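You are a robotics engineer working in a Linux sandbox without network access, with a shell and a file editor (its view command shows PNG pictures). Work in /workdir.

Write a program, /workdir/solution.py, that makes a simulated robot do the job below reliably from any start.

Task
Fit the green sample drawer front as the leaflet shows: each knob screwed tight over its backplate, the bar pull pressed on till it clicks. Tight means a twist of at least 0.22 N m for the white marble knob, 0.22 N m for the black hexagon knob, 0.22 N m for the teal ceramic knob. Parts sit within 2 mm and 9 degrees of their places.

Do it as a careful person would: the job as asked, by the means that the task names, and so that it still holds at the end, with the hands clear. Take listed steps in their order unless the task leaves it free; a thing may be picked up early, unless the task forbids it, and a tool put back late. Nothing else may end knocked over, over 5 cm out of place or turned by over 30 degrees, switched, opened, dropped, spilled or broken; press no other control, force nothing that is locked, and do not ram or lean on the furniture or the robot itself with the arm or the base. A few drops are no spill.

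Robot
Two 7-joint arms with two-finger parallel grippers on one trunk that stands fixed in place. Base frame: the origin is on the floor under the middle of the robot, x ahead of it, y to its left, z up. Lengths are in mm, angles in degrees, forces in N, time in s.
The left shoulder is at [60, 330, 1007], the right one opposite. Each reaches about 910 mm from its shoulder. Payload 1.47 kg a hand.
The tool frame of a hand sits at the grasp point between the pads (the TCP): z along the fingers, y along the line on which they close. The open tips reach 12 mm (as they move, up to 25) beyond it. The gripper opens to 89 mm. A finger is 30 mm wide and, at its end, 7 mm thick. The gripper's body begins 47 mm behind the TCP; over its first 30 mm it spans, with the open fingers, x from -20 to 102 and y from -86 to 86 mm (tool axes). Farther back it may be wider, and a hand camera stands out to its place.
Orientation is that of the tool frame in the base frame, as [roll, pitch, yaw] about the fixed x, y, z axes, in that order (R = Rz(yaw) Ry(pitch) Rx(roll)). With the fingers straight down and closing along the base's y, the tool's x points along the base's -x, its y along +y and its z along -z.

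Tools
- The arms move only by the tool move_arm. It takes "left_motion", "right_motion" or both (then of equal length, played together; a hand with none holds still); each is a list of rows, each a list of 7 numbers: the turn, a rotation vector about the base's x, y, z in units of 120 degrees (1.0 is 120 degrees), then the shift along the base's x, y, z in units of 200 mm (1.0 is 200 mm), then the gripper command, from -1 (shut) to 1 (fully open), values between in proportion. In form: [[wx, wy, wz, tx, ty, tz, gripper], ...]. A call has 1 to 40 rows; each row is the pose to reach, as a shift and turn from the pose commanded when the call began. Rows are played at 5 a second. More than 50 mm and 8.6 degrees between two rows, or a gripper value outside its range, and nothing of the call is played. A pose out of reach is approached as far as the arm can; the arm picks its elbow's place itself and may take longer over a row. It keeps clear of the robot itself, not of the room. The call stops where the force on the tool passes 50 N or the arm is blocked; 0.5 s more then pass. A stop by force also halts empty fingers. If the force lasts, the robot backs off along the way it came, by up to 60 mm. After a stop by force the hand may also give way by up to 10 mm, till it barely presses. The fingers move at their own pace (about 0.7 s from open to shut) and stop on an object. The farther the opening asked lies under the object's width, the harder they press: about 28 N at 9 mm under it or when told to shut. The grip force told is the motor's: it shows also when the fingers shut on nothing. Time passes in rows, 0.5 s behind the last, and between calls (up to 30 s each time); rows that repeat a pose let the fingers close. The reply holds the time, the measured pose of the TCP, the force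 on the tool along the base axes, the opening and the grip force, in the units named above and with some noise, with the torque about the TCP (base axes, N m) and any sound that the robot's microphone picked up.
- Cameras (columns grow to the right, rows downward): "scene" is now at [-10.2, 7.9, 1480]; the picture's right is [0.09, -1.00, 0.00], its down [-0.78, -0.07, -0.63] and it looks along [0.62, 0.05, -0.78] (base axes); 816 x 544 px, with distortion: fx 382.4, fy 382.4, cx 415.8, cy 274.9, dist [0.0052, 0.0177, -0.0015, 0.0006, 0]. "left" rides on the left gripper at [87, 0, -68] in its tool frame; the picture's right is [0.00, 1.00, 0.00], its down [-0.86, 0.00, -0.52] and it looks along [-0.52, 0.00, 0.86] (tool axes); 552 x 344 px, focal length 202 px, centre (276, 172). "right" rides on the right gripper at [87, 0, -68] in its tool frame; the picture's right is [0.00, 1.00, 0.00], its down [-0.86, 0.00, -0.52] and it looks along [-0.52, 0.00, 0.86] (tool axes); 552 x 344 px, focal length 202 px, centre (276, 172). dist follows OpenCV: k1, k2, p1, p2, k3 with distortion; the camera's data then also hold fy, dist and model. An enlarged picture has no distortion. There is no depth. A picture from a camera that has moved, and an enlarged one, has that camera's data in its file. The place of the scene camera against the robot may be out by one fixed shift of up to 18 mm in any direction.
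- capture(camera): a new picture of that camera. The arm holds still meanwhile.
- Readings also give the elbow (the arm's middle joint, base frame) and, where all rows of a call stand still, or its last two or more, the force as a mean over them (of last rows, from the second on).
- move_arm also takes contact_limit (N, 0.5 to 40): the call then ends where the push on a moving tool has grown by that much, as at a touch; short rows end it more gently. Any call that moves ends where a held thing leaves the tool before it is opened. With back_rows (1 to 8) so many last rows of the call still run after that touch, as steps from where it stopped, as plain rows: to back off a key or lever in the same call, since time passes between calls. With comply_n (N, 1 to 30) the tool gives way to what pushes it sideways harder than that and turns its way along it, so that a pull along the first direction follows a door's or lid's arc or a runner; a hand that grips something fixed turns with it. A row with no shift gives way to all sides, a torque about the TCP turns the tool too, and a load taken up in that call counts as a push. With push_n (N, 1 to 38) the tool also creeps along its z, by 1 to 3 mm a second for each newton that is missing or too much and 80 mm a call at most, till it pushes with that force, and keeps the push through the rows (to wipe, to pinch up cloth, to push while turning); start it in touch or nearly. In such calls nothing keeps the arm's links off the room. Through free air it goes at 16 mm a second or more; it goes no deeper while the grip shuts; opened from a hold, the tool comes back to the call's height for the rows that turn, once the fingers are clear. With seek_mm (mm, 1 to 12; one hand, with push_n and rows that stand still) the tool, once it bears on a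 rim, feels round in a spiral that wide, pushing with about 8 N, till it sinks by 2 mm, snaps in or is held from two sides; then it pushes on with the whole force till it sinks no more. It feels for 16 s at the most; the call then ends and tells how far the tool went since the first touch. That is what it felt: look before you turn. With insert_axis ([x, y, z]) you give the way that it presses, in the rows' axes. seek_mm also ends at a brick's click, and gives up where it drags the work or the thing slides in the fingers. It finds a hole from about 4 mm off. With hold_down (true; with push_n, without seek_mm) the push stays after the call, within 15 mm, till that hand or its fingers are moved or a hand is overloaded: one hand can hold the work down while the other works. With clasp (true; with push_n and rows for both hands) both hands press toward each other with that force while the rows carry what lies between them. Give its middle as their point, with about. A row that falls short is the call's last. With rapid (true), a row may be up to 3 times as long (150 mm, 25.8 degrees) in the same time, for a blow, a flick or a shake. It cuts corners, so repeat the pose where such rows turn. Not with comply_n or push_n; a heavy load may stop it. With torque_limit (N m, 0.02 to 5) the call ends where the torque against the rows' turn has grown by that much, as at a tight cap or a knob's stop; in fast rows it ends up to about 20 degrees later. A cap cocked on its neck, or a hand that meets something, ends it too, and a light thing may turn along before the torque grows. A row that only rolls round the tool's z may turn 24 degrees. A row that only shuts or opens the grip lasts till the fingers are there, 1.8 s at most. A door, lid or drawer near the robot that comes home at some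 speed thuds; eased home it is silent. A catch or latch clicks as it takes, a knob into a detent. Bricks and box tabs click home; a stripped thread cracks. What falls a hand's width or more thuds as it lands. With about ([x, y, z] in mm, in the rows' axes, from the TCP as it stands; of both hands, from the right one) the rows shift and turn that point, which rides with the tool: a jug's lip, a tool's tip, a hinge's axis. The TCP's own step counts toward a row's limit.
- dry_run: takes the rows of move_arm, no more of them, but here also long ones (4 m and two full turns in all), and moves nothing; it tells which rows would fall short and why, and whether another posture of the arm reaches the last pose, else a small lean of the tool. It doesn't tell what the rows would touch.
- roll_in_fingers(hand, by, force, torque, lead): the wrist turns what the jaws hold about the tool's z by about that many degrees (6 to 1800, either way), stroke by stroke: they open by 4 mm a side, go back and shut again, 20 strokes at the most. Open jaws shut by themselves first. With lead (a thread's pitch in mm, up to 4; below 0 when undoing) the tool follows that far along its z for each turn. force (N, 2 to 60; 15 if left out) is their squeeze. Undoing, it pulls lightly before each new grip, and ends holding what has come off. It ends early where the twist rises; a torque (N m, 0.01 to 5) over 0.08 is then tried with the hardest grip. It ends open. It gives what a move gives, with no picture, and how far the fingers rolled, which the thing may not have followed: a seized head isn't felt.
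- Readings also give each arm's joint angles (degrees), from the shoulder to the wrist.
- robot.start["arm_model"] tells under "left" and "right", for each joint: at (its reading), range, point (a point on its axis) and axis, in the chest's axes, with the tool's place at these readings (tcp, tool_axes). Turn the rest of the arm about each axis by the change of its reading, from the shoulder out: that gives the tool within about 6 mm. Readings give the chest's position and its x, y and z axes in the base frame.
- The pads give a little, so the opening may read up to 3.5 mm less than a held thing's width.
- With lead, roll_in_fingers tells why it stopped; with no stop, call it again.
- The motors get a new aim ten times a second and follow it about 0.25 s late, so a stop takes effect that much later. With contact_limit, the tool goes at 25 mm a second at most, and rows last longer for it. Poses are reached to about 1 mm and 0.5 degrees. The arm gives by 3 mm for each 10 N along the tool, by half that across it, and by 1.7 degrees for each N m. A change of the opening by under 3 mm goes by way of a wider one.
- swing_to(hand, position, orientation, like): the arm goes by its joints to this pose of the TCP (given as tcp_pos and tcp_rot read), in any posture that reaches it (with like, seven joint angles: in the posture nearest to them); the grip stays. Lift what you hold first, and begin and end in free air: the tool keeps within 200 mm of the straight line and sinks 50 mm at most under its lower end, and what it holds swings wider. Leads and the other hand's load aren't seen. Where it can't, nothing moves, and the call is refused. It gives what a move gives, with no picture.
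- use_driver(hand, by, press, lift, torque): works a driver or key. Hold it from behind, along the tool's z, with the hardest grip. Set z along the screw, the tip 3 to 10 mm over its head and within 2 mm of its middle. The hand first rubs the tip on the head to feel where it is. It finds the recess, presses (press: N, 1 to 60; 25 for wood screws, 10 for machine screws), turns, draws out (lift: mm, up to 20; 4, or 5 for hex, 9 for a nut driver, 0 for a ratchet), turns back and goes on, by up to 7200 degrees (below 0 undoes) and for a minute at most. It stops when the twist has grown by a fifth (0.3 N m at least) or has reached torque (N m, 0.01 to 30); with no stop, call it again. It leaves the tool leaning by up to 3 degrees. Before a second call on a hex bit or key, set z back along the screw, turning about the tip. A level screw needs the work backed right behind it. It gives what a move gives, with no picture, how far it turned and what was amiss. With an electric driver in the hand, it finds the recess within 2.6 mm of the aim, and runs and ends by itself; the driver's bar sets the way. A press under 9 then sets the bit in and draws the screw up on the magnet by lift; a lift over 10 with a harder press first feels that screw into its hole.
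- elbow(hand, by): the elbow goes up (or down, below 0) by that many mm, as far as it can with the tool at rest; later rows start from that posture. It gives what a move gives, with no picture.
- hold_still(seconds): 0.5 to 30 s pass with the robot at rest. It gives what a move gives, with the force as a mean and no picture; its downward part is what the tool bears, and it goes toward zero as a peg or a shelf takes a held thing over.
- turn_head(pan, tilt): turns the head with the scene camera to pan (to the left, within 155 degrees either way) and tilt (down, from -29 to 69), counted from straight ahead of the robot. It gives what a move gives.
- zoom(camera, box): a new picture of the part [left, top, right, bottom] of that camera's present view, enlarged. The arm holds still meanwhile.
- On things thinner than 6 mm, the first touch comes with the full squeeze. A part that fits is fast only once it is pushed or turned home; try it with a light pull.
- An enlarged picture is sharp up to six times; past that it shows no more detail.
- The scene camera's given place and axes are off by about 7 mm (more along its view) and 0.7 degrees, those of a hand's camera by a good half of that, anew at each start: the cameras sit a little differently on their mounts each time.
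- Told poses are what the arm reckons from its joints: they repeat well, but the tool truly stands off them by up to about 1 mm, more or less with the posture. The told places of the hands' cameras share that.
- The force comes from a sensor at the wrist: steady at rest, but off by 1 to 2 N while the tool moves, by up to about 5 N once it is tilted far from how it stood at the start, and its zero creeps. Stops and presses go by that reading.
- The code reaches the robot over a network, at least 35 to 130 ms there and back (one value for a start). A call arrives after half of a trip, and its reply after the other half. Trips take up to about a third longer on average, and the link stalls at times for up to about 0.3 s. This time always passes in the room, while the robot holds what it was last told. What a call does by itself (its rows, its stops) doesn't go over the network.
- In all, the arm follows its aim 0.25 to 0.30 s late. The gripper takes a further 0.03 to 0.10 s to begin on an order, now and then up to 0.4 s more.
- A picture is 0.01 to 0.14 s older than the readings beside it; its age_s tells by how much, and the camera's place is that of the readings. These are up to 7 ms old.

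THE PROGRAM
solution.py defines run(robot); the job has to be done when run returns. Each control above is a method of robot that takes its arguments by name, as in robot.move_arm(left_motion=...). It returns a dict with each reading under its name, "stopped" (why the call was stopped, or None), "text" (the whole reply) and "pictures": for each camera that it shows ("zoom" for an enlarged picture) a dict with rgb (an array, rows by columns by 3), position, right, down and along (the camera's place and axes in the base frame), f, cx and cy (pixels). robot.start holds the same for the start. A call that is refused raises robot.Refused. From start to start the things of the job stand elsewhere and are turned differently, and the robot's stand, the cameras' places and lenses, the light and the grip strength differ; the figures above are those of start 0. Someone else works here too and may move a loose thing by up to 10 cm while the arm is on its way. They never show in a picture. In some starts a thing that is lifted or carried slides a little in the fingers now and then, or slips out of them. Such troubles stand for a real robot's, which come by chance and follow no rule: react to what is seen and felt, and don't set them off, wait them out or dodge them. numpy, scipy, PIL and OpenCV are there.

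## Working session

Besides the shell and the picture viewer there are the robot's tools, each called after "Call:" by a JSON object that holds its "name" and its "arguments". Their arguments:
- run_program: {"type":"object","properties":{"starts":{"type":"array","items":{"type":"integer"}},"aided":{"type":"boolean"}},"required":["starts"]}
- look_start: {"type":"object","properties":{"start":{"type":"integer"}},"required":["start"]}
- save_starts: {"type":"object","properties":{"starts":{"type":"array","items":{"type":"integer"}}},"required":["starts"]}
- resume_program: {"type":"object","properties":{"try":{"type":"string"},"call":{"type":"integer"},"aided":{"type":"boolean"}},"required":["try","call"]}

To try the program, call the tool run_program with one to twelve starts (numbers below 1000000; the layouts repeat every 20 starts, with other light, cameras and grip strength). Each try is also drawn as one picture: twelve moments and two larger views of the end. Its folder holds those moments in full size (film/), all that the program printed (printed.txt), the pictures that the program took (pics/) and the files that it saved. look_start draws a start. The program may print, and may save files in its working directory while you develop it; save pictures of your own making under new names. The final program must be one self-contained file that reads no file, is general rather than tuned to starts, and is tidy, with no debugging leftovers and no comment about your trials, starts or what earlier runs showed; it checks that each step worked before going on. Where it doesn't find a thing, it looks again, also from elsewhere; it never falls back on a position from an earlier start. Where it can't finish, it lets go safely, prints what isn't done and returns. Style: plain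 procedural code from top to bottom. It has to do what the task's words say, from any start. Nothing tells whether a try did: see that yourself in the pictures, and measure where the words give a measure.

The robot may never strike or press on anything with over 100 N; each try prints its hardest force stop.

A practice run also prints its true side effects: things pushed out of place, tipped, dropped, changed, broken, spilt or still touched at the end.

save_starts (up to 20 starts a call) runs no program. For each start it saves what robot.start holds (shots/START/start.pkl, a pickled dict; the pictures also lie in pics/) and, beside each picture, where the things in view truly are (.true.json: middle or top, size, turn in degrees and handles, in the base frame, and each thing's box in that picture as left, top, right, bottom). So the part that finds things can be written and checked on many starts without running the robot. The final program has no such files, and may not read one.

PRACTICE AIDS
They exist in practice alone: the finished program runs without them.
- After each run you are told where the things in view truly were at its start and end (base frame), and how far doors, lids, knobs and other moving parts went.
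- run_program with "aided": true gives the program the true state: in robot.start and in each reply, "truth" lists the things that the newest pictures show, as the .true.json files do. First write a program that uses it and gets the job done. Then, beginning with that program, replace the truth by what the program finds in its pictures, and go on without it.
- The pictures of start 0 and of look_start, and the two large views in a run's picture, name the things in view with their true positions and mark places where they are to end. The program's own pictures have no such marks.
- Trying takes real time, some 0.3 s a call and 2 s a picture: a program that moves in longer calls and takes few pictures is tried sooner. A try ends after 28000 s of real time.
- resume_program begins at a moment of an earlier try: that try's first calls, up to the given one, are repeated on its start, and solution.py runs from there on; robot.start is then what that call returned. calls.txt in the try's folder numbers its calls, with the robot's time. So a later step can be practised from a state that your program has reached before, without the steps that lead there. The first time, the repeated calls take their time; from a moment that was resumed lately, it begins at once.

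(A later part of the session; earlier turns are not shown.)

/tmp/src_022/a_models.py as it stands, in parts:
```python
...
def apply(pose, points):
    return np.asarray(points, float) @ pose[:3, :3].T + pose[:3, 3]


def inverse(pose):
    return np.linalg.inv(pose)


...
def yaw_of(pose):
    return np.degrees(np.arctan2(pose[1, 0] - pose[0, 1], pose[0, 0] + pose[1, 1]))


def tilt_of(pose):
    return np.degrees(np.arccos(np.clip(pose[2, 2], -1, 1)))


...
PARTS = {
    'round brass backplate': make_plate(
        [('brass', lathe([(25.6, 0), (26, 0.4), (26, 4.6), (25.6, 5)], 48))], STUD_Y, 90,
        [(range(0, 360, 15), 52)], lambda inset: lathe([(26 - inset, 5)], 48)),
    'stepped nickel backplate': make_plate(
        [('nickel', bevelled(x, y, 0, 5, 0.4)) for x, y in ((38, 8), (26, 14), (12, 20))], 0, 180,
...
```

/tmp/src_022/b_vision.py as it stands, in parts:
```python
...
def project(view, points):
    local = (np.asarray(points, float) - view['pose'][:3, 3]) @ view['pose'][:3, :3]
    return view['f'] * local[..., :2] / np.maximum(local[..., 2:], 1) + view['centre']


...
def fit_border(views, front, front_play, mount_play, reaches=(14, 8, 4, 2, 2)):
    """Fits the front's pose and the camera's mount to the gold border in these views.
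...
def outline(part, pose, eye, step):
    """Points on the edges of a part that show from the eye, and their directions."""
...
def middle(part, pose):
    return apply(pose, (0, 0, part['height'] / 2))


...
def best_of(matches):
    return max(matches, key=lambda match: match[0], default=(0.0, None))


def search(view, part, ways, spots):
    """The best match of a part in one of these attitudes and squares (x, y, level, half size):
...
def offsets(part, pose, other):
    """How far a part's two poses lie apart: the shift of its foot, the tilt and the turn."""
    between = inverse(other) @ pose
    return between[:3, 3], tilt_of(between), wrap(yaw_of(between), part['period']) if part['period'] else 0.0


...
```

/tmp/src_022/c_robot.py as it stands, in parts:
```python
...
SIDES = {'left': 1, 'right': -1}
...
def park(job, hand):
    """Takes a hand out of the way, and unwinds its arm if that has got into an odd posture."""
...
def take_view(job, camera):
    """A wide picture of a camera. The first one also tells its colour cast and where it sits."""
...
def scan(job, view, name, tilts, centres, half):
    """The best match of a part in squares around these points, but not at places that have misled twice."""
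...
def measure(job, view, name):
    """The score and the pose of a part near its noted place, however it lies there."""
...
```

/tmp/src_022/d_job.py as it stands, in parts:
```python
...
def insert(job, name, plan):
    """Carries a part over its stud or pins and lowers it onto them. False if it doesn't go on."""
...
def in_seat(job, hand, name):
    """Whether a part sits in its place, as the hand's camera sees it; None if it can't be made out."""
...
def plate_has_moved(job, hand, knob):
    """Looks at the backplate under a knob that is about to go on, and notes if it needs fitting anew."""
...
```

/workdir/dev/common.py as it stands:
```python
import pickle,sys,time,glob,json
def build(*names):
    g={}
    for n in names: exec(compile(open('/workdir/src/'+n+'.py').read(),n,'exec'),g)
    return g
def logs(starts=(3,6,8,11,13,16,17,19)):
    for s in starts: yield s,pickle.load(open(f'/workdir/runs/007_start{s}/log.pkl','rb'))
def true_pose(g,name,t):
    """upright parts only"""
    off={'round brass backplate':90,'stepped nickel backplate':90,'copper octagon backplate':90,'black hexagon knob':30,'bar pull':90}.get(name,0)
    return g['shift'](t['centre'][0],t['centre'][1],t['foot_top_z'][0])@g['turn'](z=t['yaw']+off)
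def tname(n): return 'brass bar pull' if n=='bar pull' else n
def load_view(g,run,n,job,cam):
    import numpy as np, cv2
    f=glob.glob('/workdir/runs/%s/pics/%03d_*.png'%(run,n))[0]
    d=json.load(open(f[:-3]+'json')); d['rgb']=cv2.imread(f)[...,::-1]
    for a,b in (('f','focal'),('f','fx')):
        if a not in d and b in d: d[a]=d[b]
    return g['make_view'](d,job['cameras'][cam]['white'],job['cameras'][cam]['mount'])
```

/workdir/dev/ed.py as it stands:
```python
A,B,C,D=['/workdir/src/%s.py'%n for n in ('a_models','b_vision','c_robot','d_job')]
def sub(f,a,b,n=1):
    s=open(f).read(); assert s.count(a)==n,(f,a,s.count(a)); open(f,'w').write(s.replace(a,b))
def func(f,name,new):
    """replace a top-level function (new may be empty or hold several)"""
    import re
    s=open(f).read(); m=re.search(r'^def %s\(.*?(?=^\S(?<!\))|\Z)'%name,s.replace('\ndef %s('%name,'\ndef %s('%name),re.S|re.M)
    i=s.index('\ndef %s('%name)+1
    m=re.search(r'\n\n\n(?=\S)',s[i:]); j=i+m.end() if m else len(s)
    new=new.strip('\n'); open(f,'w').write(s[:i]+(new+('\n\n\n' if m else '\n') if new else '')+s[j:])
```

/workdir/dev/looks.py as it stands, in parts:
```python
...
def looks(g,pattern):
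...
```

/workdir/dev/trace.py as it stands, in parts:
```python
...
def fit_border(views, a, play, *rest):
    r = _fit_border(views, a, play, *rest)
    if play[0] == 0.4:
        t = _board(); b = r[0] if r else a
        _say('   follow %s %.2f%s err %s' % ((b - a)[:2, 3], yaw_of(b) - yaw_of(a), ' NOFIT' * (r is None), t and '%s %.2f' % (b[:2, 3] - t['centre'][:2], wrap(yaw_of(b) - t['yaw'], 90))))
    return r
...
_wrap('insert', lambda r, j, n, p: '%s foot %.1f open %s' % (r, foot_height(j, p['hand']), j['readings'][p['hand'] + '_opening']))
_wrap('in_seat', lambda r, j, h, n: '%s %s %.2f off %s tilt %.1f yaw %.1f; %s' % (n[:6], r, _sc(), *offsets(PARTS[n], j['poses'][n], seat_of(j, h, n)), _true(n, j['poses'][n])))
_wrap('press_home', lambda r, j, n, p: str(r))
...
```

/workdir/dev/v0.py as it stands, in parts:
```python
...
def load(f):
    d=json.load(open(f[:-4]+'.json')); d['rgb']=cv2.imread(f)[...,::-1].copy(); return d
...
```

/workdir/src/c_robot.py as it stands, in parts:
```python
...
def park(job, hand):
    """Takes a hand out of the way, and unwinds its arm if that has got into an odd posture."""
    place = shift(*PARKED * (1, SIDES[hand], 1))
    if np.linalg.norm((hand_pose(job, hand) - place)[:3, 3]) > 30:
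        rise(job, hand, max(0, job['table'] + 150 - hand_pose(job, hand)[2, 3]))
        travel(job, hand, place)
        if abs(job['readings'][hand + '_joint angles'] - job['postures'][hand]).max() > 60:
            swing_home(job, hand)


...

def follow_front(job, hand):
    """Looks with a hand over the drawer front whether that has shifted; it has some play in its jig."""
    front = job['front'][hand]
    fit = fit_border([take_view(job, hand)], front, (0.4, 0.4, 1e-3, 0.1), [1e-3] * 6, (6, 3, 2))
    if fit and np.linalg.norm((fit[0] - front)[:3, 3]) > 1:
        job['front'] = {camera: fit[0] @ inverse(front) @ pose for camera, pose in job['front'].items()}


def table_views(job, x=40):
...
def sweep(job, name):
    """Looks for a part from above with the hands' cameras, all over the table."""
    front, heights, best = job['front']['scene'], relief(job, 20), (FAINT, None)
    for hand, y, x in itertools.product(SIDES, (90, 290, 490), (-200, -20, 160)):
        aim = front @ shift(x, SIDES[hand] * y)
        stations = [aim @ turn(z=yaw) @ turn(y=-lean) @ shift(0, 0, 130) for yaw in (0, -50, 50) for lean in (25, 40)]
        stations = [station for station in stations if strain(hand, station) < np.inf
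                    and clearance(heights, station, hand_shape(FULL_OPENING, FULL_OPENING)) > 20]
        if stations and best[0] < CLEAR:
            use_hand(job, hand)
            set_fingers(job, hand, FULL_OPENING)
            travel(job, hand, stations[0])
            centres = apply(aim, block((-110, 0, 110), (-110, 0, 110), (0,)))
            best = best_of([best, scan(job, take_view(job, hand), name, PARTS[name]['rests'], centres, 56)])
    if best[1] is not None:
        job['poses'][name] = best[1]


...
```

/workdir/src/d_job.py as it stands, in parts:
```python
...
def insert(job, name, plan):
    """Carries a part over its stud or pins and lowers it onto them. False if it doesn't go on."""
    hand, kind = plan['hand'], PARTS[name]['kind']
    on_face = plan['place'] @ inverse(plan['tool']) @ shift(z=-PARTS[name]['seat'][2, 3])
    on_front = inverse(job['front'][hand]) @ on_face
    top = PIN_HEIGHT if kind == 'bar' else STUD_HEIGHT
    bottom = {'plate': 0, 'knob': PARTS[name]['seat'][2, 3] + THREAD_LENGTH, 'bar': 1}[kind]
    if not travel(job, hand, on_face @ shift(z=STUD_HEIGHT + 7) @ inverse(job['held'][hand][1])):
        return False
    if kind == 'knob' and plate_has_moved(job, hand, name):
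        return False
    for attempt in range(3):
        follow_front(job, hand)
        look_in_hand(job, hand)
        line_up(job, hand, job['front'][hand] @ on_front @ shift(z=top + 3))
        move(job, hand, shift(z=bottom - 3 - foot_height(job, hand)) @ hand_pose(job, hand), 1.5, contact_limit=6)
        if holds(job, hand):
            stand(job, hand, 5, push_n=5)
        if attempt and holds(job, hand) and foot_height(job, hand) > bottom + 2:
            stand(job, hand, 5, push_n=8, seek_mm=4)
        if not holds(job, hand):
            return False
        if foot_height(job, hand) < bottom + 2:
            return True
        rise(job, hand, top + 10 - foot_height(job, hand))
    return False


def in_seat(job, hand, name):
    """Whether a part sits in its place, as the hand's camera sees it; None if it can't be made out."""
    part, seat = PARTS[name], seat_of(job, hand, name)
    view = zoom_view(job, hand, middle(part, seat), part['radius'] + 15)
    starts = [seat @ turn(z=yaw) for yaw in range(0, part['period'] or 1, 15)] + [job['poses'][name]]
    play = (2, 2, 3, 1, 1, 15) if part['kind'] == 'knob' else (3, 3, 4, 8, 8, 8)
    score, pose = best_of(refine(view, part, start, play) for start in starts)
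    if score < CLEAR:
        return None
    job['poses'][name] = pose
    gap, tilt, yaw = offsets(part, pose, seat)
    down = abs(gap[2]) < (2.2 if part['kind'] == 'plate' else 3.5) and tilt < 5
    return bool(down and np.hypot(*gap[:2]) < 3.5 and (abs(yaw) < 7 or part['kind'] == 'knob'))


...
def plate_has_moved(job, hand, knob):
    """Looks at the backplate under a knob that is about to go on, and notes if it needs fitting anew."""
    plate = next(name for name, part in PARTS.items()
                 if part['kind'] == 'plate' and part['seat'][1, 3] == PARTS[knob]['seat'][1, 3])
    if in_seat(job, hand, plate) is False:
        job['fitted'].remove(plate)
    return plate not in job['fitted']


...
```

```bash
cd /workdir; cat > dev/t19.py <<'EOF'
import sys,re; sys.path.insert(0,'/workdir/dev')
from common import *
g=build('a_models','b_vision','c_robot','d_job'); globals().update(g)
np.set_printoptions(precision=1,suppress=True,linewidth=200,sign=' ',floatmode='fixed')
for s in sys.argv[1:]:
    run='022_start'+s; d='/workdir/runs/'+run
    job=pickle.load(open(sorted(glob.glob(d+'/job_*.pkl'))[0],'rb'))
    pics=sorted((int(f.split('/')[-1].split('_')[0]),f.split('_')[-1][:-4]) for f in glob.glob(d+'/pics/*.png') if re.search('left|right',f))
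    print(run)
    for num,cam in pics[14:]:
        v=load_view(g,run,num,job,cam); f=job['front'][cam]; row=[]
        eye=apply(inverse(f),v['pose'][:3,3])
        if abs(eye[0])>130 or abs(eye[1])>220 or eye[2]>170: continue
        for play,mp in (((0.4,0.4,1e-3,0.1),[1e-3]*6),((0.4,0.4,0.4,0.1),[1e-3]*6),((0.4,0.4,0.4,0.1),[1e-3]*3+[0.05]*3)):
            r=fit_border([v],f,play,mp,(6,3,2))
            row.append('%s %5.2f'%((r[0]-f)[:3,3],yaw_of(r[0])-yaw_of(f)) if r else 'none'.ljust(22))
        print(num,cam[0],eye.round().astype(int),' | '.join(row))
EOF
python3 dev/t19.py 29 20 27 > /tmp/a.txt & python3 dev/t19.py 21 28 > /tmp/b.txt; wait; cat /tmp/a.txt /tmp/b.txt
```

```text
022_start29
99 l [  88  170  108] [-0.1 -0.1  0.0]  0.08 | [ 0.0 -0.1  0.3]  0.04 | [-0.0 -0.1  0.3]  0.02
109 l [  89  172  139] [-0.3  0.2  0.0]  0.03 | [-0.2  0.2  0.4]  0.04 | [-0.2  0.2  0.4]  0.05
125 l [ 117    0  112] [-0.1  0.2  0.0]  0.01 | [ 0.1  0.6  0.5]  0.01 | [ 0.1  0.3  0.4] -0.00
135 l [ 117    1  141] [-0.0  0.4  0.0]  0.03 | [ 0.1  0.4  0.4]  0.02 | [ 0.1  0.2  0.3]  0.01
152 l [ 118 -114  109] [-0.2  0.3  0.0]  0.07 | [ 0.1  0.6  0.6]  0.03 | [ 0.1  0.4  0.4]  0.02
161 l [ 116 -113  139] [ 0.0  0.5  0.0]  0.02 | [ 0.2  0.6  0.4]  0.02 | [ 0.2  0.4  0.3]  0.00
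205 l [ 114   89  124] [-0.1  0.3  0.0] -0.00 | [ 0.2 -0.1  0.7]  0.02 | [ 0.2  0.0  0.6]  0.01
212 l [  49   32  114] none                   | [-0.0 -0.3  0.7]  0.02 | [ 0.0 -0.2  0.7]  0.02
225 l [  88   54  161] [-0.5 -0.7  0.0] -0.30 | [-0.3 -0.9  0.3] -0.25 | [-0.1 -0.7  0.2] -0.20
289 l [ 118    1  113] [ 0.1 -0.0  0.0] -0.23 | [ 0.8 -1.0  2.0] -0.25 | [ 0.8 -0.6  2.1] -0.19
297 l [ 118    0  140] [ 0.1  1.7  0.0] -0.23 | [ 0.8 -0.9  2.2] -0.23 | [ 0.7 -0.5  2.3] -0.19
334 l [ 118    2  112] [-0.4 -3.4  0.0] -0.18 | [ 0.4 -0.0  2.2] -0.20 | [ 0.4  0.1  2.3] -0.14
340 l [ 117    4  112] [-0.3 -3.7  0.0] -0.18 | [ 0.5 -0.3  2.3] -0.19 | [ 0.5  0.0  2.3] -0.14
348 l [ 116    2  115] [-0.4 -3.3  0.0] -0.17 | [ 0.3 -0.3  2.0] -0.19 | [ 0.3  0.0  2.1] -0.13
357 l [ 118    0  145] [-0.3  2.3  0.0] -0.20 | [ 0.4 -0.2  2.4] -0.20 | [ 0.3 -0.2  2.4] -0.16
394 l [ 118    4  112] [-0.8 -3.1  0.0] -0.10 | [ 0.0  0.3  2.2] -0.12 | [ 0.0  0.4  2.2] -0.07
401 l [ 119    3  110] [-0.7 -3.1  0.0] -0.10 | [ 0.1  0.1  2.1] -0.11 | [ 0.1  0.2  2.2] -0.07
408 l [ 119    2  115] [-0.8 -2.8  0.0] -0.10 | [ 0.0  0.3  2.1] -0.11 | [-0.0  0.4  2.2] -0.08
417 l [ 118    0  145] [-0.5 -2.1  0.0] -0.12 | [ 0.2  0.4  2.0] -0.12 | [ 0.1  0.3  2.1] -0.09
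455 l [ 117    4  112] [-0.8 -3.2  0.0] -0.10 | [ 0.1  0.4  2.3] -0.11 | [ 0.1  0.4  2.4] -0.08
461 l [ 117    4  111] [-0.8 -3.3  0.0] -0.11 | [ 0.1  0.2  2.3] -0.12 | [ 0.0  0.2  2.3] -0.09
470 l [117  -1 146] [-0.7 -2.0  0.0] -0.11 | [-0.1  0.5  2.1] -0.11 | [-0.1  0.4  2.1] -0.08
506 l [ 118    5  113] [-0.7 -3.5  0.0] -0.11 | [ 0.2  0.2  2.4] -0.12 | [ 0.1  0.3  2.4] -0.08
513 l [ 117    4  111] [-0.6 -3.2  0.0] -0.11 | [ 0.2  0.2  2.2] -0.12 | [ 0.2  0.2  2.3] -0.09
521 l [ 116    0  115] [-0.7 -2.6  0.0] -0.01 | [ 0.1  0.6  2.2] -0.02 | [ 0.1  0.6  2.3] -0.01
530 l [ 116    1  146] [-0.9 -2.1  0.0] -0.03 | [-0.2  0.5  2.1] -0.03 | [-0.3  0.4  2.2] -0.02
567 l [ 119    3  111] [-1.0 -3.2  0.0] -0.02 | [-0.1  0.3  2.3] -0.03 | [-0.1  0.3  2.3] -0.01
573 l [ 118    3  110] [-1.1 -3.2  0.0] -0.03 | [-0.2  0.2  2.3] -0.05 | [-0.2  0.5  2.3] -0.02
580 l [ 118    2  113] [-0.9 -2.8  0.0] -0.03 | [-0.1  0.4  2.1] -0.04 | [-0.2  0.3  2.2] -0.03
589 l [ 117    0  145] [-0.8 -2.1  0.0] -0.05 | [-0.1  0.3  2.0] -0.04 | [-0.2  0.2  2.1] -0.03
625 l [ 116    4  112] [-1.1 -2.9  0.0] -0.05 | [-0.3  0.4  2.2] -0.07 | [-0.3  0.5  2.2] -0.03
631 l [ 118    2  110] [-0.9 -3.4  0.0] -0.05 | [ 0.1  0.2  2.4] -0.07 | [ 0.0  0.3  2.4] -0.04
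639 l [ 116    2  113] [-1.0 -3.2  0.0] -0.02 | [-0.1  0.5  2.4] -0.03 | [-0.1  0.4  2.5] -0.01
648 l [ 117    0  145] [-0.8 -2.4  0.0] -0.03 | [-0.1  0.4  2.3] -0.03 | [-0.2  0.3  2.4] -0.02
663 l [116  -1 124] [-0.9 -2.6  0.0] -0.05 | [-0.2  0.3  2.1] -0.06 | [-0.3  0.3  2.2] -0.04
669 l [ 117    1  127] [-0.8 -2.5  0.0] -0.04 | [-0.0  0.3  2.1] -0.05 | [-0.1  0.4  2.2] -0.03
679 l [ 68 -70 116] none                   | [ 0.0  0.2  1.9] -0.12 | [ 0.1  0.2  1.8] -0.09
691 l [ 108   41  161] [-0.8  2.3  0.0]  0.00 | [-0.2  0.7  1.9] -0.05 | [-0.2  0.8  2.0] -0.01
747 r [109 -72 126] [-1.2  0.7  0.0] -0.03 | [-1.2  0.7  0.1] -0.03 | [-1.1  0.6 -0.0] -0.04
754 r [ 106 -162  116] [-1.3  1.0  0.0] -0.02 | [-1.1  1.0  0.6]  0.00 | [-1.0  1.0  0.4] -0.01
765 r [ 81 -42 165] [-0.8  0.7  0.0]  0.08 | [-0.8  0.8  0.1]  0.06 | [-0.6  0.6 -0.0]  0.04
780 r [-51  88 134] [-0.5 -0.0  0.0]  0.12 | [-0.7 -0.0  0.2]  0.11 | [-0.6 -0.0  0.2]  0.09
790 r [-52  86 167] [-0.3  0.4 -0.0]  0.12 | [-0.3  0.4 -0.0]  0.11 | [-0.3  0.3  0.0]  0.10
022_start20
99 l [  91   56  111] [ 0.0 -0.3 -0.0]  0.06 | [-0.1 -0.2 -0.1]  0.04 | [-0.1 -0.2 -0.0]  0.04
108 l [  90   58  141] [-0.0 -0.3 -0.0]  0.05 | [-0.2 -0.1 -0.2]  0.03 | [-0.2 -0.1 -0.1]  0.03
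124 l [116  -1 113] [-0.5  0.1  0.0] -0.03 | [-0.4  0.2  0.3] -0.02 | [-0.5  0.3  0.4] -0.01
135 l [ 116    0  142] [-0.2  0.2  0.0] -0.01 | [-0.1  0.2  0.1] -0.01 | [-0.3  0.1  0.2] -0.01
152 l [ 116 -116  110] [-0.5  0.3 -0.0] -0.05 | [-0.7  0.1 -0.4] -0.01 | [-0.7  0.1 -0.4] -0.02
160 l [ 117 -115  110] [-0.3 -0.2 -0.0] -0.04 | [-0.4 -0.3 -0.2] -0.02 | [-0.4 -0.2 -0.1] -0.02
170 l [ 111 -119  138] [-0.2 -0.7 -0.0]  0.11 | [-0.2 -0.7 -0.1]  0.11 | [-0.1 -0.6 -0.0]  0.08
214 l [ 112   87  124] [ 0.5 -0.8 -0.0]  0.13 | [ 0.3 -0.6 -0.3]  0.12 | [ 0.2 -0.5 -0.2]  0.09
223 l [  48   30  110] [ 0.3 -0.4  0.0]  0.07 | [ 0.3 -0.4  0.0]  0.07 | [ 0.3 -0.4  0.0]  0.05
236 l [ 113  136  165] [ 0.0  0.1 -0.0]  0.15 | [ 0.0  0.1 -0.0]  0.15 | [-0.1  0.3 -0.1]  0.16
278 l [116  -7 125] [-0.2  0.3  0.0]  0.21 | [-0.1  0.3  0.1]  0.21 | [-0.2  0.2  0.3]  0.16
285 l [115  -9 125] [-0.0 -0.1  0.0]  0.20 | [ 0.0 -0.1  0.1]  0.21 | [-0.1 -0.0  0.3]  0.16
293 l [ 67 -75 113] [-0.5  0.4  0.0]  0.18 | [-0.5  0.2  0.2]  0.23 | [-0.4  0.1  0.1]  0.17
305 l [105 -41 163] [-0.3  0.4 -0.0]  0.22 | [-0.4  0.2 -0.2]  0.21 | [-0.4  0.3 -0.0]  0.17
324 r [109 -70 128] [-0.3  0.3 -0.0]  0.15 | [-0.4  0.1 -0.3]  0.17 | [-0.4  0.1 -0.3]  0.14
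332 r [ 109 -159  117] [-0.7  0.1  0.0]  0.23 | [-0.6  0.1  0.0]  0.23 | [-0.5  0.1 -0.0]  0.16
344 r [ 72 -36 164] [ 0.3  0.4 -0.0]  0.12 | [ 0.0  0.1 -0.3]  0.16 | [ 0.0  0.0 -0.3]  0.13
358 r [-54  89 137] [ 0.3  0.0  0.0]  0.24 | [ 0.1  0.1  0.3]  0.24 | [ 0.0  0.1  0.3]  0.19
022_start27
99 l [  95   49  117] [-0.2 -0.2  0.0] -0.02 | [-0.2 -0.3  0.0] -0.01 | [-0.2 -0.2  0.0] -0.01
110 l [  96   50  149] [-0.1  0.1  0.0] -0.02 | [-0.1  0.1  0.1] -0.01 | [-0.1  0.1  0.1] -0.00
171 l [ 31 -91 113] [-0.4 -0.1  0.0]  0.01 | [-0.4 -0.1  0.1]  0.01 | [-0.3 -0.1  0.1] -0.00
180 l [ 30 -91 143] [-0.4 -0.3 -0.0]  0.01 | [-0.4 -0.3 -0.0]  0.01 | [-0.3 -0.2 -0.0]  0.00
197 l [ 125 -116  118] [-0.8 -0.2  0.0] -0.00 | [-0.6 -0.0  0.2] -0.02 | [-0.6  0.0  0.2] -0.02
205 l [ 124 -117  149] [-0.5  0.0  0.0] -0.05 | [-0.4  0.1  0.2] -0.05 | [-0.4  0.0  0.2] -0.05
273 l [ 119   82  133] [-0.4  0.1  0.0]  0.01 | [-0.3  0.0  0.2]  0.01 | [-0.3  0.0  0.2]  0.02
281 l [  47   26  122] [-0.4  0.3  0.0]  0.00 | [-0.3  0.0  0.4]  0.01 | [-0.2  0.0  0.3]  0.01
293 l [  94   47  170] [-0.7  0.1 -0.0]  0.13 | [-0.8  0.1 -0.1]  0.12 | [-0.7  0.1 -0.1]  0.11
313 r [  84   72  127] [-0.6  0.1  0.0]  0.21 | [-0.5  0.4  0.2]  0.18 | [-0.4  0.1  0.2]  0.12
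321 r [120  -7 115] [-0.3 -0.4  0.0]  0.15 | [-0.0  0.4  0.6]  0.15 | [ 0.0  0.2  0.5]  0.12
334 r [ 108   43  164] [-0.9  1.4  0.0]  0.04 | [-0.7  1.1  0.4]  0.04 | [-0.7  0.8  0.4]  0.04
377 r [112 -75 127] [-1.0  1.0  0.0]  0.02 | [-0.9  1.2  0.3]  0.02 | [-0.8  0.9  0.1] -0.00
385 r [ 103 -165  116] [-1.3  1.0  0.0] -0.01 | [-1.1  1.0  0.6]  0.00 | [-1.0  0.9  0.4] -0.02
397 r [ 80 -41 163] [-0.9  1.4 -0.0]  0.04 | [-1.0  1.3 -0.1]  0.05 | [-0.7  0.9 -0.1]  0.01
411 r [-48  90 135] [-0.8 -0.0 -0.0] -0.10 | [-0.7 -0.0 -0.2] -0.07 | [-0.6 -0.0 -0.1] -0.04
418 r [-46  83 142] [-0.6  0.4  0.0] -0.07 | [-0.7  0.5  0.0] -0.07 | [-0.6  0.3  0.1] -0.02
022_start21
99 l [  99   52  115] [-0.4 -0.4  0.0] -0.03 | [-0.2 -0.6  0.2]  0.02 | [-0.2 -0.4  0.1]  0.03
106 l [  99   53  116] [-0.6 -0.6  0.0] -0.19 | [-0.2 -0.9  0.4] -0.10 | [-0.1 -0.8  0.3] -0.08
115 l [  98   53  145] [ 0.0 -0.4 -0.0]  0.02 | [-0.1 -0.2 -0.2] -0.01 | [-0.1 -0.2 -0.2] -0.01
296 r [122  -1 122] [-0.3 -0.3  0.0]  0.01 | [-0.2 -0.3  0.2]  0.01 | [-0.4 -0.1  0.5]  0.01
305 r [ 122    0  151] [-0.1 -0.2  0.0] -0.01 | [ 0.0 -0.2  0.2] -0.01 | [-0.2 -0.1  0.4] -0.00
345 r [ 97 -53 121] [ 0.2  0.4 -0.0] -0.12 | [-0.2  0.0 -0.4] -0.05 | [-0.2  0.0 -0.3] -0.03
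353 r [ 97 -53 150] [ 0.4  0.3 -0.0] -0.09 | [ 0.1 -0.0 -0.4] -0.03 | [ 0.0 -0.0 -0.3] -0.02
413 l [ 120   86  129] [-0.2 -0.3 -0.0] -0.00 | [-0.3 -0.2 -0.2] -0.01 | [-0.3 -0.2 -0.2] -0.01
420 l [  52   27  119] [-0.1  0.1  0.0]  0.02 | [-0.1  0.0  0.2]  0.01 | [-0.1 -0.0  0.2]  0.00
433 l [  99   53  164] [ 0.8  0.1 -0.0]  0.01 | [ 0.6  0.2 -0.3] -0.05 | [ 0.5  0.2 -0.2] -0.04
453 r [122  -7 133] [ 0.5  0.3  0.0] -0.04 | [ 0.6  0.3  0.1] -0.04 | [ 0.3  0.2  0.4] -0.03
460 r [ 71 -80 121] [-0.1  0.4  0.0] -0.17 | [-0.0  0.1  0.2] -0.13 | [-0.0  0.1  0.2] -0.11
472 r [ 112   45  170] [ 0.8  0.2 -0.0] -0.01 | [ 0.8  0.3 -0.2] -0.01 | [ 0.5  0.3  0.1]  0.00
488 r [121 -99 134] [ 0.5  0.1 -0.0] -0.01 | [ 0.3 -0.1 -0.4]  0.02 | [ 0.3 -0.1 -0.3]  0.02
496 r [  91 -183  121] [ 0.0 -0.1 -0.0] -0.07 | [-0.0 -0.1 -0.3] -0.08 | [-0.1 -0.1 -0.2] -0.07
521 r [-46  89 144] [ 1.0  0.1  0.0]  0.06 | [ 0.9  0.1  0.2]  0.03 | [ 0.7  0.1  0.1]  0.01
022_start28
100 l [  95   48  114] [ 0.2 -1.1 -0.0]  0.22 | [-0.4 -0.6 -0.6]  0.10 | [-0.4 -0.5 -0.5]  0.10
107 l [  94   45  112] [ 0.6 -1.0 -0.0]  0.17 | [-0.2 -0.5 -0.7]  0.08 | [-0.3 -0.4 -0.6]  0.08
117 l [  95   46  143] [ 0.1 -0.4 -0.0]  0.19 | [-0.4  0.1 -0.6]  0.08 | [-0.4  0.0 -0.5]  0.07
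133 l [125  -3 114] [-0.6 -0.1 -0.0]  0.01 | [-0.7 -0.1 -0.2]  0.01 | [-0.8 -0.2 -0.0] -0.00
142 l [125  -4 146] [-0.5 -0.2 -0.0]  0.01 | [-0.5 -0.2 -0.1]  0.02 | [-0.8 -0.2  0.2]  0.01
159 l [ 125 -118  113] [-1.2 -0.5 -0.0] -0.03 | [-1.3 -0.5 -0.1] -0.02 | [-1.2 -0.4 -0.1] -0.04
168 l [ 124 -118  144] [-1.0 -0.4 -0.0] -0.02 | [-1.2 -0.5 -0.2] -0.00 | [-1.1 -0.5 -0.2] -0.05
212 l [ 120   83  128] [-0.1 -0.7 -0.0]  0.06 | [-0.4 -0.2 -0.8]  0.05 | [-0.5 -0.3 -0.6]  0.04
219 l [  47   24  117] [-0.3 -0.6 -0.0]  0.05 | [-0.4 -0.4 -0.4]  0.09 | [-0.4 -0.4 -0.4]  0.08
232 l [ 121  138  166] [-0.7 -0.1 -0.0]  0.13 | [-0.9 -0.1 -0.3]  0.15 | [-0.9  0.0 -0.4]  0.16
274 l [124  -9 128] [-1.2  0.2  0.0]  0.17 | [-1.2  0.3  0.1]  0.17 | [-1.3  0.1  0.3]  0.12
281 l [ 71 -84 116] [-0.5  0.0 -0.0]  0.22 | [-0.8  0.5 -0.5]  0.17 | [-0.8  0.2 -0.6]  0.10
294 l [-44 -51 166] [-0.8  0.5  0.0]  0.18 | [-0.8  0.5  0.1]  0.18 | [-0.7  0.3  0.1]  0.14
314 r [112 -74 128] [-0.5  0.7 -0.0]  0.13 | [-0.6  0.6 -0.0]  0.13 | [-0.5  0.5 -0.1]  0.09
322 r [ 107 -164  114] [-0.7 -0.0 -0.0]  0.08 | [-0.9 -0.0 -0.3]  0.07 | [-0.8  0.0 -0.3]  0.03
334 r [ 73 -35 165] [-0.8  0.3 -0.0] -0.04 | [-0.9  0.2 -0.2] -0.03 | [-0.8  0.1 -0.2] -0.04
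355 l [-51 -91 138] [-1.1 -0.0 -0.0] -0.04 | [-1.0 -0.0 -0.3] -0.07 | [-0.9 -0.0 -0.2] -0.06
366 l [-51 -92 168] [-1.0 -0.0 -0.0] -0.05 | [-1.0  0.1 -0.2] -0.04 | [-0.8  0.0 -0.2] -0.05
```

```bash
cd /workdir; cat > /tmp/e.py <<'EOF'
import sys; sys.path.insert(0,'/workdir/dev')
from ed import *
func(C,'follow_front','''
def follow_front(job, hand):
    """Looks with a hand over the drawer front where exactly that is for this arm now: the front has
    some play in its jig, and the arm's readings change with its posture."""
    fit = fit_border([take_view(job, hand)], job['front'][hand], (0.4, 0.4, 0.4, 0.1), [1e-3] * 6, (6, 3, 2))
    if fit:
        job['front'][hand] = fit[0]
''')
sub(C,".max() > 60:\n            swing_home",".max() > 22:\n            swing_home")
sub(C,'''            best = best_of([best, scan(job, take_view(job, hand), name, PARTS[name]['rests'], centres, 56)])
''','''            best = best_of([best, scan(job, take_view(job, hand), name, PARTS[name]['rests'], centres, 56)])
    for hand in SIDES:
        park(job, hand)
''')
sub(D,'''    if kind == 'knob' and plate_has_moved(job, hand, name):
        return False
    for attempt in range(3):
        follow_front(job, hand)
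''','''    for attempt in range(3):
        follow_front(job, hand)
        if kind == 'knob' and plate_has_moved(job, hand, name):
            return False
''')
sub(D,'''def in_seat(job, hand, name):
    """Whether a part sits in its place, as the hand's camera sees it; None if it can't be made out."""''','''def in_seat(job, hand, name, slack=1.0):
    """Whether a part sits in its place, as the hand's camera sees it; None if it can't be made out.
    slack widens the limits."""''')
sub(D,'''    gap, tilt, yaw = offsets(part, pose, seat)
''','''    gap, tilt, yaw = (offset / slack for offset in offsets(part, pose, seat))
''')
sub(D,"if in_seat(job, hand, plate) is False:","if in_seat(job, hand, plate, slack=1.6) is False:")
EOF
python3 /tmp/e.py; sed -i "s/_wrap('in_seat', lambda r, j, h, n:/_wrap('in_seat', lambda r, j, h, n, slack=1:/; s/(b - a)\[:2, 3\], yaw_of/(b - a)[:3, 3], yaw_of/" dev/trace.py
cat > dev/t20.py <<'EOF'
import sys; sys.path.insert(0,'/workdir/dev')
from looks import *
g=build('a_models','b_vision','c_robot','d_job'); globals().update(g)
np.set_printoptions(precision=1,suppress=True,linewidth=200)
T=[]
def draw(v,n,p,text):
    im=(v['image'].clip(0,1.6)/1.6*255).astype('uint8')[...,::-1].copy()
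    if p is not None:
        pts,_=outline(PARTS[n],p,v['pose'][:3,3],2.5)
        for q in project(v,pts): cv2.circle(im,tuple(int(a) for a in q),1,(0,0,255),-1)
    cv2.putText(im,text,(4,16),0,0.5,(255,0,255),1); T.append(im)
lo,hi=float(sys.argv[2]),float(sys.argv[3])
for run,t,name,cam,job,v,l,num in looks(g,sys.argv[1]):
    if lo<=t<=hi:
        s,p=measure(job,v,name); print(run,t,num,'%.2f'%s,None if p is None else '%s %.1f'%(middle(PARTS[name],p),tilt_of(p)),'|',l[20:],flush=True); draw(v,name,p,'%d %.2f'%(t,s))
T+=[T[0]*0]*(-len(T)%3)
cv2.imwrite('/tmp/t20.png',np.vstack([np.hstack(T[i:i+3]) for i in range(0,len(T),3)]))
EOF
python3 dev/t20.py 022_start30 260 950
```

```text
022_start30 268.0 210 0.65 [651.6 302.1 750.6] 22.6 | steppe left 0.76 [652.2 301.3 748.3] err [ 0.6  0.1 -0.4] tilt 22.6/23 yaw 1.0
022_start30 323.0 232 0.69 [650.6 302.  750.6] 22.6 | steppe left 0.81 [651.2 301.2 748.3] err [ 0.6 -0.  -0.4] tilt 22.6/23 yaw 1.0
022_start30 374.0 253 0.24 [658.4 302.6 742.6] 4.7 | steppe None 0.54 [659.2 302.3 739.7] err [ 3.2 -0.7 -9.3] tilt 0.2/27 yaw -0.6
022_start30 413.0 267 0.33 [640.8 309.1 798.4] 121.8 | steppe None 0.76 [659.  301.6 740. ] err [ 3.  -1.4 -9. ] tilt 0.1/27 yaw -2.5
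022_start30 454.0 280 0.27 [845.7 153.4 777.9] 104.1 | steppe None 0.40 [848.  140.8 758.3] err [ 192.  -162.2    9.3] tilt 0.2/27 yaw 86.1
022_start30 494.0 293 0.27 [843.8 150.6 807.4] 73.4 | steppe None 0.64 [848.2 140.8 758.3] err [ 192.2 -162.2    9.3] tilt 0.2/27 yaw 86.7
022_start30 647.0 372 0.30 [727.8  79.5 788.3] 80.9 | steppe None 0.85 [707.6  69.9 741.9] err [  51.6 -233.1   -7.1] tilt 0.3/27 yaw 67.8
022_start30 785.0 445 0.29 [726.2  51.2 785.6] 82.4 | steppe None 0.83 [707.4  71.5 742. ] err [  51.4 -231.5   -7. ] tilt 0.1/27 yaw 68.9
022_start30 946.0 529 0.80 [655.5 302.4 751.4] 26.9 | steppe left 0.91 [656.  301.3 749.2] err [-0.5 -0.6 -0.1] tilt 26.9/27 yaw 0.3
```

View /tmp/t20.png

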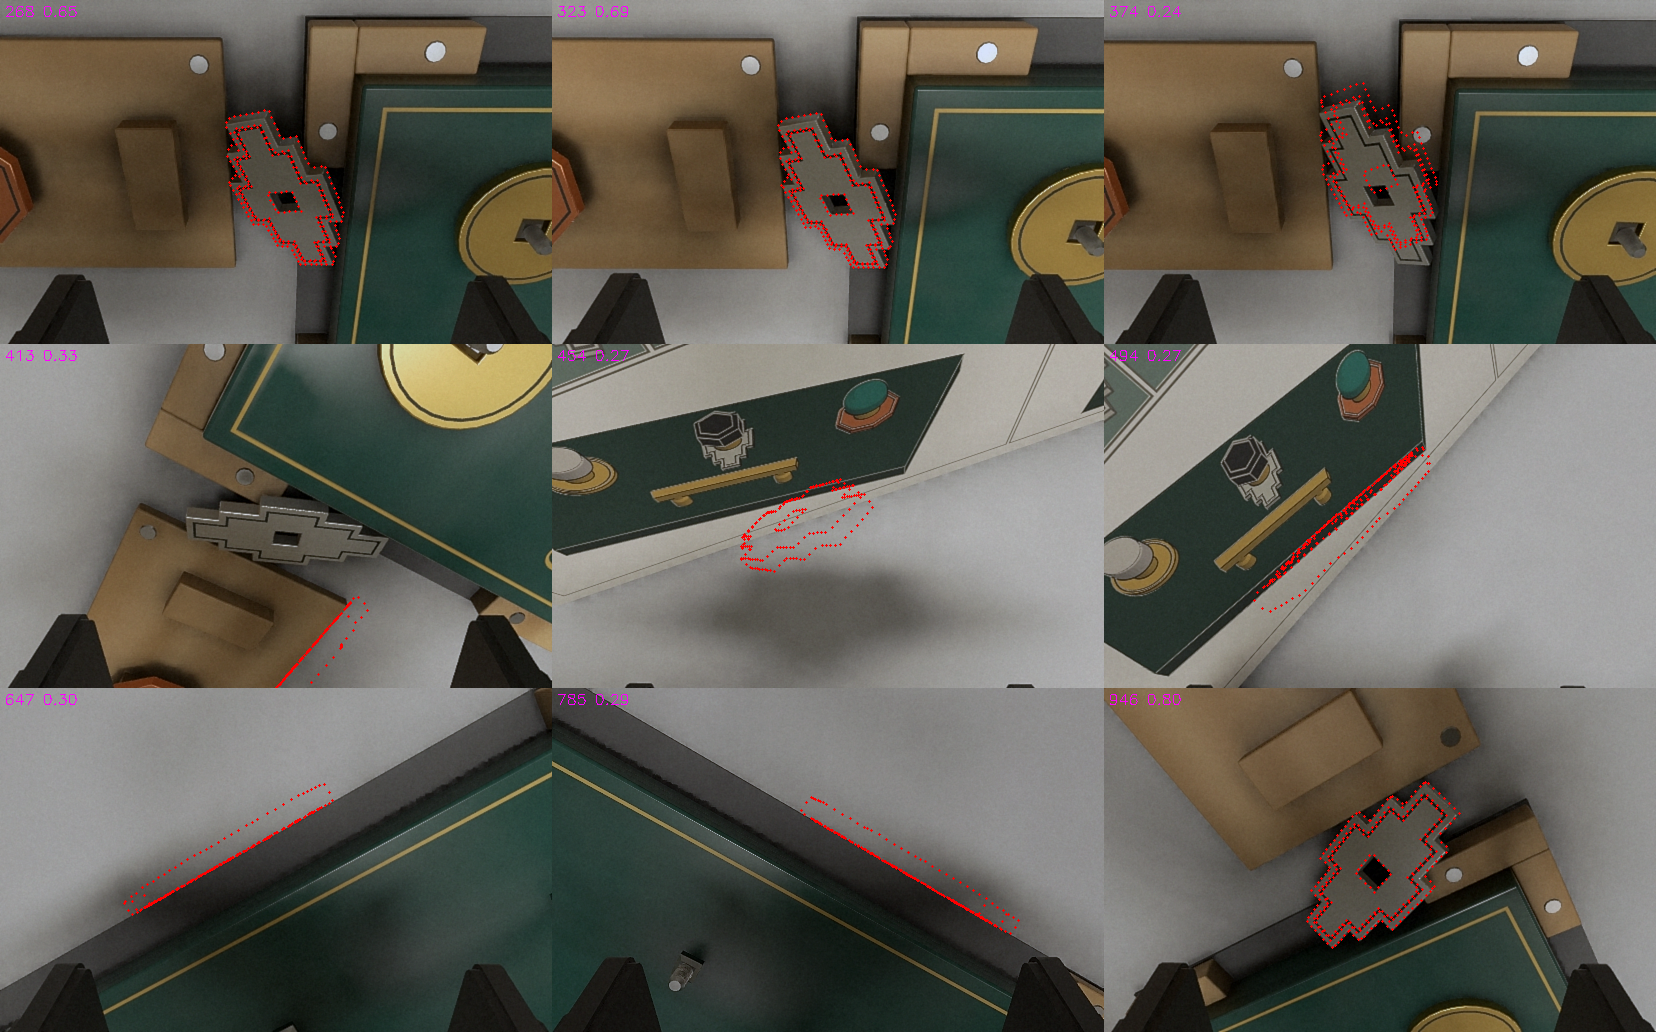

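```bash
cd /workdir; grep -B3 "drag_clear" runs/022_start30/detail.txt | grep -v "^--" | grep -v '!' | sed 's/E\[[^]]*\] J\[[^]]*\]//' | cut -c1-200; grep -B5 "drag_clear" runs/022_start30/detail.txt | grep contact_limit | sed 's/E\[[^]]*\] J\[[^]]*\]//' | cut -c1-170; python3 dev/t20.py 022_start31 200 610
```

```text
      . 293.4 move l  {'left_motion': 21, 'push_n': 5} pos [604.5, 319.3, 767.3] rot [179.1, -1.1, -1.1] F [8.4, -14.3, 1.6] open 0.0  
      . 294.8 move l  {'left_motion': 4} pos [599.6, 332.8, 817.3] rot [180.0, -0.1, 0.0] F [-0.1, 0.0, -0.1] open 0.0  
[ 295  0.4] drag_clear 
      . 346.8 move l  {'left_motion': 21, 'push_n': 5} pos [702.2, 331.8, 769.9] rot [-179.9, 0.1, -0.2] F [-1.2, -1.1, 2.2] open 0.0  
      . 348.2 move l  {'left_motion': 4} pos [702.8, 332.6, 823.1] rot [-179.9, 0.0, -0.1] F [-0.3, -0.1, -0.1] open 0.0  
[ 348  0.4] drag_clear 
      . 975.7 move l  {'left_motion': 20, 'push_n': 5} pos [599.2, 317.5, 764.2] rot [-179.8, -0.1, -60.1] F [1.6, 0.0, 2.6] open 0.0  
      . 977.2 move l  {'left_motion': 4} pos [597.4, 318.0, 817.4] rot [180.0, -0.1, -60.0] F [0.1, -0.3, 0.0] open 0.0  
[ 977  0.4] drag_clear 
      . 1034.1 move l  {'left_motion': 21, 'push_n': 5} pos [604.2, 331.8, 770.0] rot [179.5, -0.3, 59.8] F [2.5, -1.9, 4.8] open 0.0  
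      . 1035.5 move l  {'left_motion': 4} pos [602.2, 332.7, 822.3] rot [179.8, -0.2, 59.8] F [0.3, 0.1, -0.4] open 0.0  
[1036  0.4] drag_clear 
      . 1090.3 move l  {'left_motion': 21, 'push_n': 5} pos [613.3, 316.5, 767.8] rot [-179.8, -22.6, -31.3] F [16.3, -19.1, 12.8] open 0.0  
      . 1091.8 move l  {'left_motion': 4} pos [601.9, 332.7, 810.3] rot [179.9, -20.2, -29.8] F [-0.3, -0.2, -0.3] open 0.0  
[1092  0.4] drag_clear 
      . 1144.2 move l  {'left_motion': 21, 'push_n': 5} pos [604.0, 325.9, 769.8] rot [179.1, -20.3, 29.7] F [2.7, -5.9, 8.0] open 0.0  
      . 1145.5 move l  {'left_motion': 4} pos [600.0, 331.1, 819.0] rot [179.9, -19.9, 29.8] F [0.1, 0.0, -0.4] open 0.0  
[1146  0.4] drag_clear 
      . 1201.7 move l  {'left_motion': 21, 'push_n': 5} pos [608.7, 317.6, 767.8] rot [-178.8, -21.3, -91.8] F [9.3, -18.6, 10.9] open 0.0  
      . 1203.3 move l  {'left_motion': 4} pos [601.3, 334.3, 815.0] rot [179.9, -20.0, -90.1] F [0.0, 0.0, -0.3] open 0.0  
[1203  0.4] drag_clear 
      . 1264.8 move l  {'left_motion': 21, 'push_n': 5} pos [704.3, 329.9, 774.8] rot [-179.9, 0.0, -60.0] F [-2.3, -2.5, 6.1] open 0.0  
      . 1266.2 move l  {'left_motion': 4} pos [703.8, 331.9, 826.1] rot [-179.9, 0.1, -60.0] F [-0.2, 0.1, -0.2] open 0.0  
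[1266  0.4] drag_clear 
      . 288.6 move l  {'left_motion': 13, 'contact_limit': 3} pos [651.5, 302.7, 782.6] rot [-180.0, 0.2, 0.0] F [-0.4, 0.2, 0.4] open 0.0 stopped in row 8 (left hand): t
      . 342.0 move l  {'left_motion': 12, 'contact_limit': 3} pos [650.5, 302.5, 782.3] rot [-179.9, 0.0, -0.1] F [-0.4, 0.1, 0.5] open 0.0 stopped in row 8 (left hand): 
      . 971.1 move l  {'left_motion': 13, 'contact_limit': 3} pos [655.6, 302.5, 786.0] rot [180.0, 0.0, -60.1] F [-0.4, -0.4, 0.4] open 0.0 stopped in row 7 (left hand):
      . 1029.3 move l  {'left_motion': 13, 'contact_limit': 3} pos [654.7, 302.1, 781.6] rot [179.9, -0.1, 59.8] F [0.0, -0.3, 0.0] open 0.0 stopped in row 9 (left hand):
      . 1085.6 move l  {'left_motion': 13, 'contact_limit': 3} pos [647.1, 307.5, 777.1] rot [179.9, -20.2, -29.8] F [0.0, 0.0, -0.1] open 0.0 stopped in row 11 (left han
      . 1139.4 move l  {'left_motion': 13, 'contact_limit': 3} pos [646.2, 298.6, 782.7] rot [179.9, -19.9, 29.8] F [0.2, -0.1, 0.2] open 0.0 stopped in row 7 (left hand)
      . 1196.9 move l  {'left_motion': 13, 'contact_limit': 3} pos [653.3, 311.0, 777.7] rot [179.8, -20.0, -90.1] F [-0.3, 0.4, 0.5] open 0.0 stopped in row 11 (left han
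      . 1260.1 move l  {'left_motion': 13, 'contact_limit': 3} pos [651.7, 302.0, 783.9] rot [-179.9, 0.1, -60.0] F [-0.2, 0.0, 0.0] open 0.0 stopped in row 8 (left hand)
022_start31 204.0 148 0.33 [891.7 166.4 769.2] 71.3 | steppe None 0.47 [883.7 166.1 761. ] err [ 173.7 -186.9    2.5] tilt 179.5/22 yaw -86.8
022_start31 245.0 163 0.29 [885.2 158.2 799. ] 69.3 | steppe None 0.66 [885.9 153.4 755.1] err [ 175.9 -199.6    1.6] tilt 0.2/22 yaw 77.3
022_start31 333.0 203 0.53 [709.3 353.6 754.9] 21.9 | steppe left 0.83 [709.3 352.7 752.6] err [-0.7  0.6 -1.1] tilt 21.9/22 yaw 0.0
022_start31 389.0 234 0.30 [885.5 163.3 799.9] 69.9 | steppe None 0.68 [884.  168.8 761.1] err [113.9 170.8   0.6] tilt 179.8/24 yaw -71.4
022_start31 430.0 248 0.36 [891.3 160.4 776.7] 71.4 | steppe None 0.53 [885.7 156.3 754.1] err [115.8 158.3  -1.4] tilt 0.2/24 yaw -68.0
022_start31 552.0 309 0.87 [770.4  -1.7 755.8] 23.8 | steppe left 0.88 [769.4  -1.7 753.5] err [ 0.4  0.3 -2.2] tilt 23.8/24 yaw 0.4
022_start31 572.0 317 0.85 [770.4  -2.5 756.7] 23.6 | steppe right 0.89 [769.5  -2.5 754.5] err [ 0.5 -0.5 -1.2] tilt 23.7/24 yaw 0.4
022_start31 602.0 338 0.88 [620.1 120.7 766. ] 0.2 | steppe left 0.88 [620.1 120.7 763.5] err [ 0.1  0.7 -0.5] tilt 0.2/0 yaw 0.0
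```

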